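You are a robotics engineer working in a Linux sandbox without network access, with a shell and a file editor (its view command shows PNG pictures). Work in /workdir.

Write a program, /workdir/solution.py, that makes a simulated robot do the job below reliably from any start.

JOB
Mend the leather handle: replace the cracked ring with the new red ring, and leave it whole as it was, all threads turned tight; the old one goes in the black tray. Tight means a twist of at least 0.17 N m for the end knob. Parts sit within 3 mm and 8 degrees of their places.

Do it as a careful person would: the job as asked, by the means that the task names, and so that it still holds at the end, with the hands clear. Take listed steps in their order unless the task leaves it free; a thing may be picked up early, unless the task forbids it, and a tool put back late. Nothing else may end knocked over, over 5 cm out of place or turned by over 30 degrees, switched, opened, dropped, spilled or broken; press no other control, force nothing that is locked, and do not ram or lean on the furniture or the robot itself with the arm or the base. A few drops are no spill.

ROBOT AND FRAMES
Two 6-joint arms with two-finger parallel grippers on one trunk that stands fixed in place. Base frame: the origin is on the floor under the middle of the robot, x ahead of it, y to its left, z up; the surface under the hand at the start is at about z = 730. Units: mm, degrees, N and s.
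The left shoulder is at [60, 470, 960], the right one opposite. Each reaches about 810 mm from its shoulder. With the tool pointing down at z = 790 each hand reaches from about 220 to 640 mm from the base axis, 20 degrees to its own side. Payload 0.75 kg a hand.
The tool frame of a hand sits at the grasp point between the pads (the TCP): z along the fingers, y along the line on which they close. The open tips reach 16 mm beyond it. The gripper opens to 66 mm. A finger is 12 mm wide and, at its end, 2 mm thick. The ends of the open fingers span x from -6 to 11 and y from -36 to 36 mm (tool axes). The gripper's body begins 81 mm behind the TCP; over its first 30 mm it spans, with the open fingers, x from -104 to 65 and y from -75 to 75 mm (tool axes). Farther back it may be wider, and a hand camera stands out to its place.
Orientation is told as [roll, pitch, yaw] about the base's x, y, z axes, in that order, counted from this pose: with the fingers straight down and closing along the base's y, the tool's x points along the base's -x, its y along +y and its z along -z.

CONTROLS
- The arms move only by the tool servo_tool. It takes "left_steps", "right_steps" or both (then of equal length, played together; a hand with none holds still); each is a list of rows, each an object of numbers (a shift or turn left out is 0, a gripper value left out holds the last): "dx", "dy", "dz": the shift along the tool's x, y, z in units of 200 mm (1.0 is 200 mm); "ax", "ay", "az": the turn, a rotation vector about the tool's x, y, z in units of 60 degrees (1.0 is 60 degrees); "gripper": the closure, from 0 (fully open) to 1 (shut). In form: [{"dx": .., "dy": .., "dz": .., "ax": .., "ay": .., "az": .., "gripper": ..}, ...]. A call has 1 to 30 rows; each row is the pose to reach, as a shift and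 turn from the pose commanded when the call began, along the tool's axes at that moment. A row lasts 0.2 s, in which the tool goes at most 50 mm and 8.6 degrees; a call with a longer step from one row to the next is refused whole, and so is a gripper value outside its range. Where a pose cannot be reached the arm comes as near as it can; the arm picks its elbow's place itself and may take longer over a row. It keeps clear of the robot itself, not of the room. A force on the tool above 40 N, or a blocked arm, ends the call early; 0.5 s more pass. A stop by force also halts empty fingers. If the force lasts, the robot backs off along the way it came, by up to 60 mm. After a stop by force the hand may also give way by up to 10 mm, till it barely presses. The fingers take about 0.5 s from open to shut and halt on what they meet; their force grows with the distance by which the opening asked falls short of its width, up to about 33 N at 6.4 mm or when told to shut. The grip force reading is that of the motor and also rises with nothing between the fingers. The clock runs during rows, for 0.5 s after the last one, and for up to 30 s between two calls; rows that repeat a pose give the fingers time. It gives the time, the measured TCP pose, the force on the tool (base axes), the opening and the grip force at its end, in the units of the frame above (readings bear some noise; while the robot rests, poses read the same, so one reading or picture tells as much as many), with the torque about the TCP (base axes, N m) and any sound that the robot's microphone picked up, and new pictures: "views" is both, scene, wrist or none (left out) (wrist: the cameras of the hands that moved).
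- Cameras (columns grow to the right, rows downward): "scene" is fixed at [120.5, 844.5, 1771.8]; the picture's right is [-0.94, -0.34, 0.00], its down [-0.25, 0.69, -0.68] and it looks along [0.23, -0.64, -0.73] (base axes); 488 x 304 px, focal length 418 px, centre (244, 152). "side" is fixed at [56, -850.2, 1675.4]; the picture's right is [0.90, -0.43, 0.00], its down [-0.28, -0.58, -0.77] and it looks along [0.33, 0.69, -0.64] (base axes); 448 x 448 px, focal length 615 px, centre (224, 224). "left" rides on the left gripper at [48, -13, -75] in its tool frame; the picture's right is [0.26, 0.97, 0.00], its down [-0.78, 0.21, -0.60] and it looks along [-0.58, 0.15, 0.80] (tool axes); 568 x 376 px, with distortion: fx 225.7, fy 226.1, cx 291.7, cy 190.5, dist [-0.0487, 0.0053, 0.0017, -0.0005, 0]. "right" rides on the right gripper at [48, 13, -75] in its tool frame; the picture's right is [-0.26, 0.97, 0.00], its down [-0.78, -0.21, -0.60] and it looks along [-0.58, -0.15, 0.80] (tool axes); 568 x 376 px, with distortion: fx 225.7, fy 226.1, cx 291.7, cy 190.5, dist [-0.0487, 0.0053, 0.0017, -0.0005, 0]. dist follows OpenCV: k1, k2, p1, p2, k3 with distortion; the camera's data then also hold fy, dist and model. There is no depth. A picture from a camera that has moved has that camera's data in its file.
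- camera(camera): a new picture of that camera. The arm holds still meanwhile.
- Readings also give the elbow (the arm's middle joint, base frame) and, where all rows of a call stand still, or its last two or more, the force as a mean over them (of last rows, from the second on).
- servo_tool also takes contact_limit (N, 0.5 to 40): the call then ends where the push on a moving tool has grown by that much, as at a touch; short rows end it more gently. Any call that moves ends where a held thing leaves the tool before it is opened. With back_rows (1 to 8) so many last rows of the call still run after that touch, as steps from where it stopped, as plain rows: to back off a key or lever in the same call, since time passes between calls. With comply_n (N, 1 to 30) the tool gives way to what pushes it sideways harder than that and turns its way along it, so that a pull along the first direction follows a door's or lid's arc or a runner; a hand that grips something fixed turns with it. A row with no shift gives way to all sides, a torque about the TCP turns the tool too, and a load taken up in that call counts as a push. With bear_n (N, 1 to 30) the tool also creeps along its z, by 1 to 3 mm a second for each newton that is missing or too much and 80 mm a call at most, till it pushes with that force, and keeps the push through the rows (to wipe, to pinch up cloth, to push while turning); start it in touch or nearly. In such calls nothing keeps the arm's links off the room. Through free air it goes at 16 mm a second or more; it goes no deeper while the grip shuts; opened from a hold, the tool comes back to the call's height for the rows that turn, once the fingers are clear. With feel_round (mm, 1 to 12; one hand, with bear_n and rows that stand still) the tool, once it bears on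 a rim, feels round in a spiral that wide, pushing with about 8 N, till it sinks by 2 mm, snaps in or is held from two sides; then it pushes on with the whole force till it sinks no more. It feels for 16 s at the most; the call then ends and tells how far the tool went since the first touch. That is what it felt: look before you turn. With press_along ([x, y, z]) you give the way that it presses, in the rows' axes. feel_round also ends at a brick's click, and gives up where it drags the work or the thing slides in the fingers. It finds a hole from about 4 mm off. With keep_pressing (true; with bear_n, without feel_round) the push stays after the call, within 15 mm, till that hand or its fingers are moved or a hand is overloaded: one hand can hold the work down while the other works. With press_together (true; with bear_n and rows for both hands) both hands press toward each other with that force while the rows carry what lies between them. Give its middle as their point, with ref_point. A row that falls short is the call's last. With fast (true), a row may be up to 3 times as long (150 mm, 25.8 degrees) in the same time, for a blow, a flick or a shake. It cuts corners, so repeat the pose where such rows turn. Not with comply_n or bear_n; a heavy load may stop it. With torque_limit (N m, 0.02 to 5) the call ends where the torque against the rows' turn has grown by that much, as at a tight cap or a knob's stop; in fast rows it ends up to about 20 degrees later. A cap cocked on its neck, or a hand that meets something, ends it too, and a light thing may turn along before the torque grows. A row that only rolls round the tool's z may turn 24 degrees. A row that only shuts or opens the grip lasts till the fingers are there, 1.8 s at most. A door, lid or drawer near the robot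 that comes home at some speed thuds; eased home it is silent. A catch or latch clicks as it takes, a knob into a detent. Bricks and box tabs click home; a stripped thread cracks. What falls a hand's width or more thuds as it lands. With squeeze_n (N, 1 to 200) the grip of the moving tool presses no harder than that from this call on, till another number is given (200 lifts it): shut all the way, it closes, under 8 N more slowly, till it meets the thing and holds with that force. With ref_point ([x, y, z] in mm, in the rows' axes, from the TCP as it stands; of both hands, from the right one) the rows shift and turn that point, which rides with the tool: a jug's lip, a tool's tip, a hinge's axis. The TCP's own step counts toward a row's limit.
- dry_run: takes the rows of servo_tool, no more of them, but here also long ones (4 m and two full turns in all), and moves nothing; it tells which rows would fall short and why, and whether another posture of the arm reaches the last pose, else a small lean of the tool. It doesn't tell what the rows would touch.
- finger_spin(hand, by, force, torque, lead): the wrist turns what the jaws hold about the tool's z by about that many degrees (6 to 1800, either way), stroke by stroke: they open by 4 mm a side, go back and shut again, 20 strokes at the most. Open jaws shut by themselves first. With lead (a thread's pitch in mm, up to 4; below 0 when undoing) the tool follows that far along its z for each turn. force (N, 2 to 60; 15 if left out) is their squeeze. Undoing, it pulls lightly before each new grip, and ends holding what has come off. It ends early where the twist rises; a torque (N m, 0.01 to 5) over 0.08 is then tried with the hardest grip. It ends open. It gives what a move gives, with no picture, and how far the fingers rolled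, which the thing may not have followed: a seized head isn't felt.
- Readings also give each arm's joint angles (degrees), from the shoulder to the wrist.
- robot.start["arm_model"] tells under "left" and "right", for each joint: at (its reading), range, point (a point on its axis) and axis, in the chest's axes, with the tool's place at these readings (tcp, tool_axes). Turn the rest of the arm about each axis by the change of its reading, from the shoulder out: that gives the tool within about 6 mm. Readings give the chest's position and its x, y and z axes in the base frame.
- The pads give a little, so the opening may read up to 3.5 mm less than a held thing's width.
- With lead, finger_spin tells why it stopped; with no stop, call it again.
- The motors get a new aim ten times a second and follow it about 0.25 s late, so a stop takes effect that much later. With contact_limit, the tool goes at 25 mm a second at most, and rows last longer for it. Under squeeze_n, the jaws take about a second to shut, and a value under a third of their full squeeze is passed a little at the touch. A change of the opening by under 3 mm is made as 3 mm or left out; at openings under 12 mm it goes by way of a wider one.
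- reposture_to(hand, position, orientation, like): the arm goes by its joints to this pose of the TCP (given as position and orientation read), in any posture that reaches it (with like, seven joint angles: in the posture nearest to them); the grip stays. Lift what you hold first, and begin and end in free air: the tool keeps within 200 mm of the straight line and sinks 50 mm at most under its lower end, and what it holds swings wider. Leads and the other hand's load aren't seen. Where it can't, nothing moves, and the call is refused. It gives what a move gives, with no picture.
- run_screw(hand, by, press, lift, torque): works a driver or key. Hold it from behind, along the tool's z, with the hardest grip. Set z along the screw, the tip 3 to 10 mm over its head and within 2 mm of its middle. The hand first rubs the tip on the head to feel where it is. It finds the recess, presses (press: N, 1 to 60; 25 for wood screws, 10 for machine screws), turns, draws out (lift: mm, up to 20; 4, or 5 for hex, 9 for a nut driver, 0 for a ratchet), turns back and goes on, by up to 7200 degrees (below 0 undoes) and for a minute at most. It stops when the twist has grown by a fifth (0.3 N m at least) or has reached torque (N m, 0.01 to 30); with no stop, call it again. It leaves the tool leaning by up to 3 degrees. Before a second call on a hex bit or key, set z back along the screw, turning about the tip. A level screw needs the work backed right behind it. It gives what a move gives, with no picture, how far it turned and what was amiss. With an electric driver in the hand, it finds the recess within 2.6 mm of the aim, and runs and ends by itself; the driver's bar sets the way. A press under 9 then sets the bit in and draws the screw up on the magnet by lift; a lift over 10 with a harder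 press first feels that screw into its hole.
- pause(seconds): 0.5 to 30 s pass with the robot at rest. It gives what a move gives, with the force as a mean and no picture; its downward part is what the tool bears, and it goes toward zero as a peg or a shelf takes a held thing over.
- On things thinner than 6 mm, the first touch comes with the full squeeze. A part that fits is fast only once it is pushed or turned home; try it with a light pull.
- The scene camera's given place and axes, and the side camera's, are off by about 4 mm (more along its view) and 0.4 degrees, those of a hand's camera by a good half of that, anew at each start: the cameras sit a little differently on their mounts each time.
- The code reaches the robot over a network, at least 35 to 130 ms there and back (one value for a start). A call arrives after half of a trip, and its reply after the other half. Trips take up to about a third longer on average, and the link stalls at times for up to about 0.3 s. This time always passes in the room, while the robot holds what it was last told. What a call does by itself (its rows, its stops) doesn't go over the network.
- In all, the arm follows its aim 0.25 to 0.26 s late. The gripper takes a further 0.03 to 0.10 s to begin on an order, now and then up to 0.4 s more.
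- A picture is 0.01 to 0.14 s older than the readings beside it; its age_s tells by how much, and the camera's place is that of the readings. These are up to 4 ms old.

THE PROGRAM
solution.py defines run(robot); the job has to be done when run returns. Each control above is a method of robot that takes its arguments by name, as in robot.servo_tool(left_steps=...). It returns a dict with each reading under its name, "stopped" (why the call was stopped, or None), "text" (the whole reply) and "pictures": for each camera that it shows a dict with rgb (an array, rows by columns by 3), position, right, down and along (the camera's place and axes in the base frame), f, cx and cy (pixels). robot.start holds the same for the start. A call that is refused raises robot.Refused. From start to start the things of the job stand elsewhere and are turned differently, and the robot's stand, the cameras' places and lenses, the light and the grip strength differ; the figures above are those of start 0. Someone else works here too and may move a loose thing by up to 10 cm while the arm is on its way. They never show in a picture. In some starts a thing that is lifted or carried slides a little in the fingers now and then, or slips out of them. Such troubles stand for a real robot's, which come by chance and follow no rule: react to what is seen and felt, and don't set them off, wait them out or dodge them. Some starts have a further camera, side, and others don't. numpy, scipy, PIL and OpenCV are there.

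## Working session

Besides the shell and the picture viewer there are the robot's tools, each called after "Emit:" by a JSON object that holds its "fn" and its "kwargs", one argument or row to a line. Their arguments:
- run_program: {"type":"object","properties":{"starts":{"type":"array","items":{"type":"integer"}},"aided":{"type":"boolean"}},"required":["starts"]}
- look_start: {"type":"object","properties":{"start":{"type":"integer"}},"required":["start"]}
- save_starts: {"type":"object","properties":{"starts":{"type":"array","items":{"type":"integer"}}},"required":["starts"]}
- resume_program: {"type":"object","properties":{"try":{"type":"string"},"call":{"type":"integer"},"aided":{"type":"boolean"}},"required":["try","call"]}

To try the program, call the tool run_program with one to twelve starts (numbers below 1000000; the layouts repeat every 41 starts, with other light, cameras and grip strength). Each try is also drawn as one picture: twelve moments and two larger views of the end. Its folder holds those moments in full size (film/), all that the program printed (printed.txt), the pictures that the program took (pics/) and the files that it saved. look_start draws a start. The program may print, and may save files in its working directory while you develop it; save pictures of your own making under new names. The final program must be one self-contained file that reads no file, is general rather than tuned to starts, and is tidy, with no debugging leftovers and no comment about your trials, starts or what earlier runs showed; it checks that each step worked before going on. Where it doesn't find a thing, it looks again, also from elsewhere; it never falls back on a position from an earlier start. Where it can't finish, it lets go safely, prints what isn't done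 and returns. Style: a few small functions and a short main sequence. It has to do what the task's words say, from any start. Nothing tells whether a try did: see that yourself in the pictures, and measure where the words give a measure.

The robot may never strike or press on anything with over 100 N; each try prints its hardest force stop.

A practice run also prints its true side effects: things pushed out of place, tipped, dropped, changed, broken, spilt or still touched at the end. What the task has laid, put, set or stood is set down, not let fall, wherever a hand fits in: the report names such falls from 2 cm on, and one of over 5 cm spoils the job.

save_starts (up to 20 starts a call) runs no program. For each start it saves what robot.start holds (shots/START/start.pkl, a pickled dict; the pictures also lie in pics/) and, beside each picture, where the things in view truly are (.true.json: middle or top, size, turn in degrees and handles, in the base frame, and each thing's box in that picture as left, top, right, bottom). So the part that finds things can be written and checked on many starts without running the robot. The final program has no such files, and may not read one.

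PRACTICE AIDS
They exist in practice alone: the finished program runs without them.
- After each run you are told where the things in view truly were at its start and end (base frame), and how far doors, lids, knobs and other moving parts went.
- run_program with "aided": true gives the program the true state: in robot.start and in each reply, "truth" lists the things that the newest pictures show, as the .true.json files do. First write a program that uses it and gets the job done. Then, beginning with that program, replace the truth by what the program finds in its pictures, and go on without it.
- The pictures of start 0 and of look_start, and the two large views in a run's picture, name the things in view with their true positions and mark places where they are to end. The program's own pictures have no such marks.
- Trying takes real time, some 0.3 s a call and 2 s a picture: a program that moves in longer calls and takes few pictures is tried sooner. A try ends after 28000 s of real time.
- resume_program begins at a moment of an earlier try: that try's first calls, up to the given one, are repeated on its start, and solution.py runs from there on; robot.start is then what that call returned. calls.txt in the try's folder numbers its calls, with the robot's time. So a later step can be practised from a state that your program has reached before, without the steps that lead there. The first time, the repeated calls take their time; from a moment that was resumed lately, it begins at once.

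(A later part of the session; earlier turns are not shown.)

```bash
cd /workdir && ls && cat p1.py
```

```text
beg.py
core.py
dev.py
e8.py
geo.py
lay.py
mont.py
old
p1.py
p2.py
p3.py
pics
runs
shots
solution.py
start0
t1.py
t2.py
t3.py
t4.py
tl.py
up.py
v
"""Mend the stacked leather handle: swap the cracked ring for the red one and close it up again."""
import cv2
import numpy as np
from numpy.linalg import inv, norm
from scipy.ndimage import gaussian_filter1d
from scipy.optimize import least_squares


class Trouble(Exception):
    """A step could not be done."""


class Slipped(Trouble):
    """The held part has left the fingers."""


# ---------------------------------------------------------------- geometry (mm, degrees)

AHEAD, LEFT, UP = np.eye(3)
TABLE = 730.0
CRUISE = TABLE + 222


def turn(vector):
    return cv2.Rodrigues(np.radians(vector))[0]


def angles(matrix):
    return np.degrees(cv2.Rodrigues(np.array(matrix[:3, :3]))[0].ravel())


def frame(place=(0, 0, 0), axes=np.eye(3)):
    pose = np.eye(4)
    pose[:3, :3], pose[:3, 3] = axes, place
    return pose


def posed(place, yaw=0.0, lean=0.0):
    """A pose that faces along yaw, with its top leaning back."""
    return frame(place, turn(yaw * UP) @ turn(-lean * LEFT))


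def raised(pose, height):
    return frame(height * UP) @ pose


def aloft(pose):
    return raised(pose, max(0, CRUISE - pose[2, 3]))


def apply(pose, points):
    return np.asarray(points) @ pose[:3, :3].T + pose[:3, 3]


def heading(vector):
    return np.degrees(np.arctan2(vector[1], vector[0]))


def tilt(pose):
    return np.degrees(np.arccos(np.clip(pose[2, 2], -1, 1)))


def wrap(angle):
    return (angle + 180) % 360 - 180


def squared(axes):
    left, _, right = np.linalg.svd(np.transpose(axes))
    return left @ right


def steps(a, b, shift, swing):
    """How many steps of at most that shift and swing lie between two poses."""
    return max(norm((b - a)[:3, 3]) / shift, norm(angles(b @ inv(a))) / swing)


def between(a, b, share):
    return frame(a[:3, 3] + share * (b - a)[:3, 3], turn(share * angles(b @ inv(a))) @ a[:3, :3])


def ease(count):
    return (1 - np.cos(np.linspace(0, np.pi, int(1.5 * count) + 3)[1:])) / 2


# ---------------------------------------------------------------- arms

JOINTS = [0, 1, 3, 4, 5, 6]
TIPS = frame((3.8, 0, 16), np.diag([-1.0, 1, -1]))  # hand frame in the tool frame: between the tips, z up the fingers
FRICTION = np.array([0.22, 0.72, 0.42, 0.13, 0.03, 0.2])  # how far a moving joint trails its command
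RUN_UP = np.array([0.45, 0.3, 0.4, -0.8, -0.7, 0.6])  # joint travel that takes up the backlash


class Arm:
    """One arm. Its poses are those of the hand frame, corrected by the calibrated joint offsets."""

    def __init__(self, robot, side):
        self.robot, self.side, self.load = robot, side, None
        model, shot = robot.start["arm_model"][side], robot.start["pictures"][side]
        chest = frame(robot.start["chest position"], squared(robot.start["chest axes"]))
        self.home = np.array(model["at"])[JOINTS]
        self.points = apply(chest, model["point"])[JOINTS]
        self.axes = [axis / norm(axis) for axis in (model["axis"] @ chest[:3, :3].T)[JOINTS]]
        self.hand = chest @ frame(model["tcp"], squared(model["tool_axes"])) @ TIPS
        self.offset = np.zeros(6)
        self.read(robot.start)
        self.aim = posed(self.pose[:3, 3] + 4 * UP)
        self.sag = self.joints - self.inverse(self.aim, self.joints)
        self.mount = inv(self.pose) @ frame(shot["position"], squared([shot["right"], shot["down"], shot["along"]]))

    def chain(self, joints):
        pose, points, axes = np.eye(4), [], []
        for point, axis, angle in zip(self.points, self.axes, joints - self.home):
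            spin = turn(axis * angle)
            pose = pose @ frame(point - spin @ point, spin)
            points.append(apply(pose, point))
            axes.append(pose[:3, :3] @ axis)
        return pose @ self.hand, np.array(points), np.array(axes)

    def forward(self, joints):
        return self.chain(joints)[0]

    def inverse(self, goal, joints):
        for _ in range(25):
            pose, points, axes = self.chain(joints)
            miss = np.r_[(goal - pose)[:3, 3], 3 * angles(goal @ inv(pose))]
            if np.abs(miss).max() < 0.01:
                return joints
            slope = np.c_[np.radians(np.cross(axes, pose[:3, 3] - points)), 3 * axes]
            step = np.linalg.solve(slope @ slope.T + 1e-3 * np.eye(6), slope @ miss)
            joints = joints + step * min(1, 20 / np.abs(step).max())
        raise Trouble(f"the {self.side} arm cannot reach {goal[:3, 3].round()}")

    def bearing(self, place):
        return heading(place - self.points[1])

    def reaches(self, pose):
        """Whether the pose keeps elbow and wrist well away from straight and from their stops."""
        bearing = self.bearing(pose[:3, 3])
        if not 200 < norm(apply(pose, (3.8, 0, 216)) - self.points[1]) < 582:
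            return False
        try:
            joints = self.inverse(pose, np.array([-bearing, 30, 90, 0, 60, wrap(heading(pose[:3, 0]) - bearing)]))
        except Trouble:
            return False
        return joints[1] < 65 and abs(joints[3]) < 75 and 16 < joints[4] < 118 and abs(joints[5]) < 160

    def read(self, reply):
        self.reply, self.stopped = reply, reply.get("stopped")
        self.width, self.push = reply[self.side + "_width"], reply[self.side + "_contact_force"][2]
        roll, pitch, yaw = reply[self.side + "_orientation"]
        tool = posed(reply[self.side + "_position"], yaw, -pitch) @ frame(axes=turn(roll * AHEAD) @ TIPS[:3, :3])
        self.joints = self.inverse(tool @ TIPS, np.array(reply[self.side + "_joint angles"])[JOINTS])

    @property
    def pose(self):
        return self.forward(self.joints + self.offset)

    def send(self, aims, width=None, **options):
        """Command the poses row by row, until they are through or a call is stopped."""
        rows, swing = [], 25 if options.get("fast") else 8.4
        for a, b in zip([self.aim] + aims, aims):
            rows += [between(a, b, share) for share in np.linspace(0, 1, int(steps(a, b, 48, swing)) + 2)[1:]]
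        for first in range(0, len(rows), 30):
            call, back = [], TIPS @ inv(self.aim)
            for aim in rows[first:first + 30]:
                step = back @ aim @ inv(TIPS)
                values = [*step[:3, 3] / 200, *angles(step) / 60] + ([] if width is None else [1 - width / 66])
                call.append(dict(zip(("dx", "dy", "dz", "ax", "ay", "az", "gripper"), np.round(values, 7).tolist())))
            self.read(self.robot.servo_tool(**{self.side + "_steps": call}, **options))
            self.aim = self.forward(self.joints) if self.stopped else aim
            if "out of reach" in self.reply["text"]:
                self.aim = self.forward(self.joints - self.sag)
                raise Trouble(f"the {self.side} arm fell short of its goal")
            if self.load and self.width < 17:
                self.load = None
                raise Slipped("a part slipped out of the fingers")
            if self.stopped:
                return

    def play(self, path, free=True, **options):
        """Follow joint angles, leading each joint by its friction. In free air, learn how the joints sag."""
        start, way, aims = self.pose, 0, []
        for last, joints in zip([self.joints + self.offset] + path, path):
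            way = np.clip(0.6 * way + (joints - last) / 0.05, -1, 1)
            command = joints - self.offset - self.sag + FRICTION * way
            aims.append(self.forward(command))
        self.send(aims, **options)
        if free and not self.stopped:
            lag = self.joints - command
            sag = np.where(np.abs(way) == 1, lag + FRICTION * way, np.clip(self.sag, lag - FRICTION, lag + FRICTION))
            self.sag += (sag - self.sag) * min(0.9, 0.45 + steps(start, self.pose, 200, 90))

    def route(self, goals, pace, swing=8.0):
        """Joint angles along straight lines through the goals, turning the way that the wrist allows."""
        marks, path = [], [self.joints + self.offset]
        for pose in [self.pose] + goals:
            bearing = self.bearing(pose[:3, 3])
            marks.append(np.r_[pose[:3, 3], bearing + wrap(heading(pose[:3, 0]) - bearing), np.degrees(np.arcsin(pose[2, 0]))])
        for a, b in zip(marks, marks[1:]):
            for share in ease(max(norm((b - a)[:3]) / pace, norm((b - a)[3:]) / swing)):
                *place, yaw, lean = a + share * (b - a)
                path.append(self.inverse(posed(place, yaw, lean), path[-1]))
        return path[1:]

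    def move(self, goal, pace=40.0, swing=8.0, **options):
        self.play(self.route([goal], pace, swing), fast=swing > 8, **options)

    def settle(self, goal, tolerance=1.5, via=(), **options):
        """Come to rest at the goal, always from the same side of each joint's backlash."""
        *path, target = self.route([*via, goal], 44 if via else 25)
        path = [joints - RUN_UP * min(1, 2 / (len(path) - i)) for i, joints in enumerate(path)]
        for _ in range(6):
            self.play(path + [target - RUN_UP * share for share in (1, 0.55, 0.2, 0)], **options)
            if self.stopped:
                raise Trouble(f"the {self.side} hand met something")
            if norm((self.pose - goal)[:3, 3] * (1, 1, 0.7)) < tolerance or self.push > 12:
                return
            path, tolerance = [target - RUN_UP], tolerance * 1.1

    def travel(self, goal, tolerance=4.0, **options):
        """Go to the goal; if it is not close by, pass over the top of the handle."""
        start, via = self.pose, []
        if norm((goal - start)[:2, 3]) > 30 or norm(angles(goal @ inv(start))) > 20:
            via = [aloft(pose) for pose in (start, goal) if pose[2, 3] < CRUISE - 8]
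        self.settle(goal, tolerance, via, **options)

    def press(self, depth):
        """Sink gently by up to that depth; tell whether something stopped the hand."""
        goal = raised(self.pose, -depth)
        for _ in range(4):
            before = self.pose[2, 3]
            self.move(goal, 2.5, free=False, contact_limit=6)
            if not self.stopped or before - self.pose[2, 3] < 1:
                break
        return self.pose[2, 3] > goal[2, 3] + 2

    def feel(self, radius):
        """Bear down lightly and feel round for a hole."""
        down = (TIPS @ inv(self.forward(self.joints)) @ self.forward(self.route([raised(self.pose, -20)], 20)[-1] - self.offset) @ inv(TIPS))[:3, 3]
        self.send([self.aim] * 2, bear_n=5, feel_round=radius, press_along=(down / norm(down)).tolist())

    def grip(self, width):
        """Take any strain off the arm and set the opening."""
        self.load = None
        self.send([self.forward(self.joints - self.sag)] * 2, width)

    def look(self):
        return View(self, self.robot.camera(camera=self.side)["pictures"][self.side])
```

```bash
cd /workdir && cat p2.py
```

```text
# ---------------------------------------------------------------- shapes
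# A shape is a cloud of points that stands for its convex hull. A model lists (shape, shapes that may hide it).

def lathe(profile, centre=(0, 0), count=36):
    a = np.arange(count) * 2 * np.pi / count
    return np.vstack([np.c_[centre[0] + r * np.cos(a), centre[1] + r * np.sin(a), [z] * count] for r, z in profile])


def box(xs, ys, zs):
    return np.array([[x, y, z] for x in xs for y in ys for z in zs], float)


def disc(radius, height, bevel, centre=(0, 0), count=36):
    return lathe([(radius - bevel, 0), (radius, bevel), (radius, height - bevel), (radius - bevel, height)], centre, count)


def slab(length, width, height, rounding):
    corners = box((-1, 1), (-1, 1), [0]) * (length / 2 - rounding, width / 2 - rounding, 0)
    return np.vstack([disc(rounding, height, 1.2, corner, 12) for corner in corners])


def fingers(width, low, high, bulge=0.0):
    return [np.vstack([box((-5.3 - 0.205 * z, 4.5 + 0.346 * z), side * (width / 2 + np.array([0.092 * z, 2.1 + 0.414 * z + bulge])), [z])
                       for z in (low, high)]) for side in (-1, 1)]


ROD_TOP = 191.0
BASE, TRAY = slab(130, 100, 15.6, 2), slab(120, 100, 14, 10)
DOME = lathe([(11.8, 1), (11.8, 11)] + [(10.9 * np.cos(a), 11 + 11 * np.sin(a)) for a in np.linspace(0.1, 1.5, 8)])
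EYE = lathe([(6.55 + 2 * np.cos(a), 4 + 2 * np.sin(a)) for a in np.linspace(-1.5, 1.5, 7)], (23.9, 0))
NECK = box((9, 18), (-4, 4), (2, 6))
STEM = lathe([(15, 40), (15, 170), (12.5, 181)])
SCREW = box((-24, 24), (40, 54), (20, 36))
HEAD = [(DOME + 180 * UP, [EYE + 172 * UP, STEM]), (EYE + 172 * UP, [DOME + 180 * UP, STEM])]
FOOT = [(BASE, [DOME + 180 * UP, EYE + 172 * UP, STEM, SCREW])]


# ---------------------------------------------------------------- sight

CELL = 2.0
GRID = np.stack(np.meshgrid(np.arange(180, 800, CELL), np.arange(-520, 820, CELL), [TABLE], indexing="ij"), -1)[:, :, 0]


class View:
    """A picture of a hand camera."""

    def __init__(self, arm, shot):
        self.arm, self.joints, self.width = arm, arm.joints, arm.width
        self.lens = np.array([[shot["f"], 0, shot["cx"]], [0, shot["fy"], shot["cy"]], [0, 0, 1]])
        self.rgb = cv2.GaussianBlur(cv2.undistort(np.float32(shot["rgb"]), self.lens, np.array(shot["dist"])), (0, 0), 0.6)
        tone = cv2.GaussianBlur(np.log(self.rgb + 40), (0, 0), 0.7)
        slope = (cv2.Sobel(tone, -1, 1, 0) + 1j * cv2.Sobel(tone, -1, 0, 1)) / 8
        self.grain = (slope ** 2).sum(2) / ((np.abs(slope) ** 2).sum(2) + 0.03 ** 2)
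        self.hide(fingers(self.width, 0, 40) + fingers(self.width, 35, 70, 12))

    def hide(self, shapes):
        """Ignore the picture's border and what these shapes of the hand cover."""
        self.blind = np.pad(self.mask(shapes, self.hand)[4:-4, 4:-4], 4, constant_values=True)

    @property
    def hand(self):
        return self.arm.forward(self.joints + self.arm.offset)

    @property
    def camera(self):
        return self.hand @ self.arm.mount

    def project(self, points, pose=np.eye(4)):
        rays = apply(inv(self.camera) @ pose, points) @ self.lens.T
        return rays[..., :2] / np.maximum(rays[..., 2:], 1)

    def mask(self, shapes, pose):
        mask = np.zeros(self.rgb.shape[:2], np.uint8)
        for shape in shapes:
            cv2.fillConvexPoly(mask, cv2.convexHull(np.int32(self.project(shape, pose).round())), 1)
        return cv2.dilate(mask, np.ones((5, 5))) > 0

    def sample(self, image, pixels):
        return cv2.remap(np.float32(image), np.float32(pixels), None, cv2.INTER_LINEAR, borderMode=cv2.BORDER_REPLICATE)

    def tones(self, points):
        """Log colours at a grid of points, NaN where they are not seen."""
        pixels = self.project(points)
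        return np.where(self.sample(self.blind, pixels)[..., None] > 0, np.nan, np.log(self.sample(self.rgb, pixels) + 8))

    def chart(self, points=GRID + 9 * UP):
        """Log colours relative to the bare table; by default of the whole table, as from above."""
        around = self.hand[:3, 3] * (1, 1, 0) + lathe([(r, TABLE) for r in range(30, 200, 10)])
        return self.tones(points) - np.nanpercentile(self.tones(around[None])[0], 75, axis=0)

    def tint(self, points):
        return np.median(np.nan_to_num(self.chart(points[None])[0]), axis=0)

    def outline(self, model, pose):
        """Points of the model that lie on its outline, and the outline's normals in the picture."""
        points, normals = [], []
        for shape, covers in model:
            pixels = self.project(shape, pose)
            a = cv2.convexHull(np.float32(pixels), returnPoints=False)[:, 0]
            b = np.roll(a, -1)
            sides = pixels[b] - pixels[a]
            run = np.r_[0, np.cumsum(norm(sides, axis=1))]
            share, side = np.modf(np.interp(np.arange(0, run[-1] - 1, 2.0), run, np.arange(len(run))))
            side, share = side.astype(int), share[:, None]
            spots = shape[a[side]] * (1 - share) + shape[b[side]] * share
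            free = self.sample(self.mask(covers, pose), self.project(spots[None], pose))[0] == 0
            points.append(spots[free])
            normals.append((sides[side] / np.diff(run)[side, None] @ [[0, -1], [1, 0]])[free])
        return np.vstack(points), np.vstack(normals)

    def match(self, model, pose, span=0):
        """Slide the model's outline by up to span pixels; give how well it fits (up to 1) and the pose moved there."""
        points, normals = self.outline(model, pose)
        pixels, size = np.int32(self.project(points, pose).round()), 2 * span + 1
        grain, clear = np.pad(self.grain * ~self.blind, span), np.pad(~self.blind, span)
        total, count = np.zeros((2, size, size))
        for (u, v), (nu, nv) in zip(pixels, normals):
            if 0 <= u < self.blind.shape[1] and 0 <= v < self.blind.shape[0]:
                total += (grain[v:v + size, u:u + size] * complex(nu, -nv) ** 2).real
                count += clear[v:v + size, u:u + size]
        _, score, _, best = cv2.minMaxLoc(total / np.maximum(count, 0.6 * len(points) + 1))
        middle, camera = apply(pose, model[0][0].mean(0)), self.camera
        ray = camera[:3, :3] @ inv(self.lens) @ [*(self.project(middle) + best - span), 1]
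        return score, frame(camera[:3, 3] + ray * (middle[2] - camera[2, 3]) / ray[2] - middle) @ pose

    def edges(self, model, pose, reach):
        """Outline points, their weighted normals and the strongest edge within reach pixels of each."""
        points, normals = self.outline(model, pose)
        spots, offsets = self.project(points, pose), np.arange(-reach - 2, reach + 2.01, 0.5)
        lines, along = spots[:, None] + normals[:, None] * offsets[:, None], normals[:, None] @ [[0, 1], [-1, 0]]
        profile = sum(self.sample(self.rgb, lines + k * along) for k in (-1, 0, 1))
        contrast = norm(gaussian_filter1d(profile, 1.5, axis=1, order=1), axis=2)
        best = np.argmax(contrast[:, 3:-3], 1) + 3
        low, peak, high = (contrast[np.arange(len(best)), best + k] for k in (-1, 0, 1))
        shift = offsets[best] + 0.5 * np.clip(0.5 * (low - high) / np.minimum(low - 2 * peak + high, -1e-9), -1, 1)
        usable = (self.sample(self.blind, spots[None])[0] == 0) & (peak >= np.maximum(low, high))
        weight = usable * np.clip(peak / (np.percentile(peak, 60) + 1e-6), 0, 1)
        return points, normals * weight[:, None], spots + normals * shift[:, None]

    def fit(self, model, pose, about, spread, reaches=(3, 2, 1.5), start=None):
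        """Refine a pose on the edges. spread: how far it may plausibly shift and turn in the frame `about`."""
        def moved(x):
            return about @ frame(x[:3], turn(x[3:])) @ inv(about) @ pose

        def misfit(x):
            return np.r_[((self.project(points, moved(x)) - found) * normals).sum(1), 0.6 * x / spread]

        first = inv(about) @ (pose if start is None else start) @ inv(pose) @ about
        x = np.r_[first[:3, 3], angles(first)]
        for reach in reaches:
            points, normals, found = self.edges(model, moved(x), reach)
            for _ in range(3):
                miss = misfit(x)
                slope = np.array([misfit(x + 0.01 * e) - miss for e in np.eye(6)]) / 0.01
                trust = np.r_[1 / (1 + (4 * miss[:-6] / reach) ** 2), np.ones(6)]
                x = x - np.linalg.solve(slope * trust @ slope.T, slope * trust @ miss)
        return moved(x)

    def track(self, models, pose, about, spread, span):
        """Fit a rigid thing whose pieces are first sought one by one; give the score of the worst piece and the pose."""
        def moved(x):
            return about @ frame(x[:3], turn(x[3:])) @ inv(about) @ pose

        marks = np.array([model[0][0].mean(0) for model in models])
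        pixels = [self.project(mark, self.match(model, pose, span)[1]) for mark, model in zip(marks, models)]
        x = least_squares(lambda x: np.r_[(self.project(marks, moved(x)) - pixels).ravel(), 2 * x / spread], np.zeros(6)).x
        found = self.fit(sum(models, []), pose, about, spread, (5, 4, 3, 2, 1.5), moved(x))
        return min(self.match(model, found)[0] for model in models), found

    def best(self, model, poses, span):
        return max((self.match(model, pose, span) for pose in poses), key=lambda found: found[0])


def peaks(field, inner, outer, least):
    """Places where a chart stands out from its surroundings by at least that much, the strongest first."""
    def mean(radius):
        size = (int(2 * radius / CELL) | 1,) * 2
        return cv2.blur(np.nan_to_num(field), size) / np.maximum(cv2.blur(np.float32(np.isfinite(field)), size), 0.5)

    contrast, found = mean(inner) - mean(outer), []
    while contrast.max() > least and len(found) < 12:
        place = GRID[np.unravel_index(contrast.argmax(), contrast.shape)]
        found.append((contrast.max(), place))
        contrast[norm(GRID - place, axis=2) < outer] = 0
    return found


def calibrate_mount(view):
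    """Find where the camera sits on the hand from the fingertips in its picture."""
    hand, roots = view.hand, fingers(view.width, 35, 70, 12)
    view.hide([])
    tips = [[(tip, roots)] for tip in fingers(view.width, 0, 40)]
    score, seen = view.track(tips, hand, hand, np.array([6, 6, 6, 0.01, 0.01, 0.01]), 22)
    if score > 0.5:
        view.arm.mount = inv(seen) @ view.camera
    return score > 0.5


def calibrate_joints(arm, sights, vice, doubt):
    """Find the joint offsets under which all sights show the same upright handle; give the vice's pose."""
    def placed(x):
        return vice @ posed((x[6], x[7], 0), x[8])

    def misfit(x):
        arm.offset, misses = x[:6], [x / np.array([1.5] * 6 + [doubt, doubt, doubt / 3])]
        for view, seen in sights:
            miss = raised(inv(placed(x)), -190) @ view.camera @ seen @ frame(190 * UP)
            misses.append(np.r_[miss[:3, 3], 2 * angles(miss)] / (norm(apply(seen, 190 * UP)) / 200) ** 2)
        return np.concatenate(misses)

    x = least_squares(misfit, np.zeros(9) + 0.01, diff_step=1e-2).x
    arm.offset = x[:6]
    return placed(x)


def sight_handle(view, guess, span=60):
    """How well the picture shows the whole handle near the guess, and the vice's pose in it."""
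    score, pose = view.track([FOOT, HEAD], guess, raised(guess, 190), np.array([16, 16, 16, 6, 6, 6]), span)
    brass = [view.tint(apply(pose, spots)) @ (0.5, 0.5, -1) for spots in (lathe([(7, 191)]), lathe([(6.5, 176)], (23.9, 0)))]
    return score * (min(brass) > 0.15), pose


class Part:
    """A piece of the handle. Its frame sits in the middle of its underside; the pads take it at the height `hold`."""

    def __init__(self, name, seat, hue, radius=12.5, height=14.0, bevel=1.2, hold=7.0):
        self.name, self.seat, self.hue, self.radius, self.height, self.hold = name, seat, hue, radius, height, hold
        self.pose = self.held = None  # where it lies loose, and how it sits in the hand
        self.body = DOME if name == "knob" else disc(radius, height, bevel)
        self.model = [(self.body, [NECK] if name == "lug" else [])]
        if name != "knob":
            self.model += 2 * [(lathe([(3.5, height)]), [])]
        if name == "lug":
            self.model += [(EYE, [self.body, NECK]), (lathe([(4.6, 4)], (23.9, 0)), [])]
        if name == "ferrule":
            self.model += [(lathe([(radius - bevel, height)]), [])]

    def middle(self, pose):
        return apply(pose, self.height / 2 * UP)

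    def resting(self, place, yaw=0.0, lean=0.0):
        """Its pose with its middle over the place and its lowest point at that height."""
        pose = posed(0, yaw, lean)
        return frame(place - np.r_[self.middle(pose)[:2], apply(pose, self.body)[:, 2].min()]) @ pose

    def shows(self, view, pose):
        """Whether outline and colour in the picture agree with the part at that pose."""
        hue = -np.diff(view.tint(self.middle(pose) + lathe([(7, 2)])))
        note(self.name, 'shows', round(view.match(self.model, pose)[0], 2), np.round(hue.tolist(), 2).tolist(), pose[:3, 3], int(tilt(pose)))  # DEV
        return view.match(self.model, pose)[0] > 0.35 and norm(hue - self.hue) < 0.2 + 0.45 * norm(self.hue)

    def grip(self, pose, yaw, lean):
        """The hand's pose that takes the part at that pose."""
        return posed(apply(pose, self.hold * UP) + 0.04 * abs(lean) * UP, yaw, lean) @ frame(-3 * UP)

    def grips(self, pose, bearing, lean):
        """All ways to take the part, the handiest first."""
        if tilt(pose) > 20:
            way = heading(pose[:3, 2])
            return [self.grip(pose, way + 90 - 90 * side, -side * lean) for lean in (30, 15, 0, -15, -30) for side in (1, -1)]
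        yaws = bearing + np.array(sorted(range(-120, 121, 10), key=abs))
        if self.name == "lug":
            yaws = [yaw for turned in (0, 180) for yaw in yaws if abs(wrap(yaw + turned - heading(pose[:3, 0]))) < 27]
        return [self.grip(pose, yaw, lean) for lean in (lean, 12, 22, 0, 35, -22) for yaw in yaws]

    def carried(self, place, yaw):
        """The hand's pose that holds the part as upright as it can, resting at the place."""
        hand = posed(0, yaw, np.clip(np.degrees(np.arctan2(self.held[0, 2], self.held[2, 2])), -30, 35))
        pose = hand @ self.held
        return frame(place - np.r_[pose[:2, 3], apply(pose, self.body)[:, 2].min()]) @ hand
```

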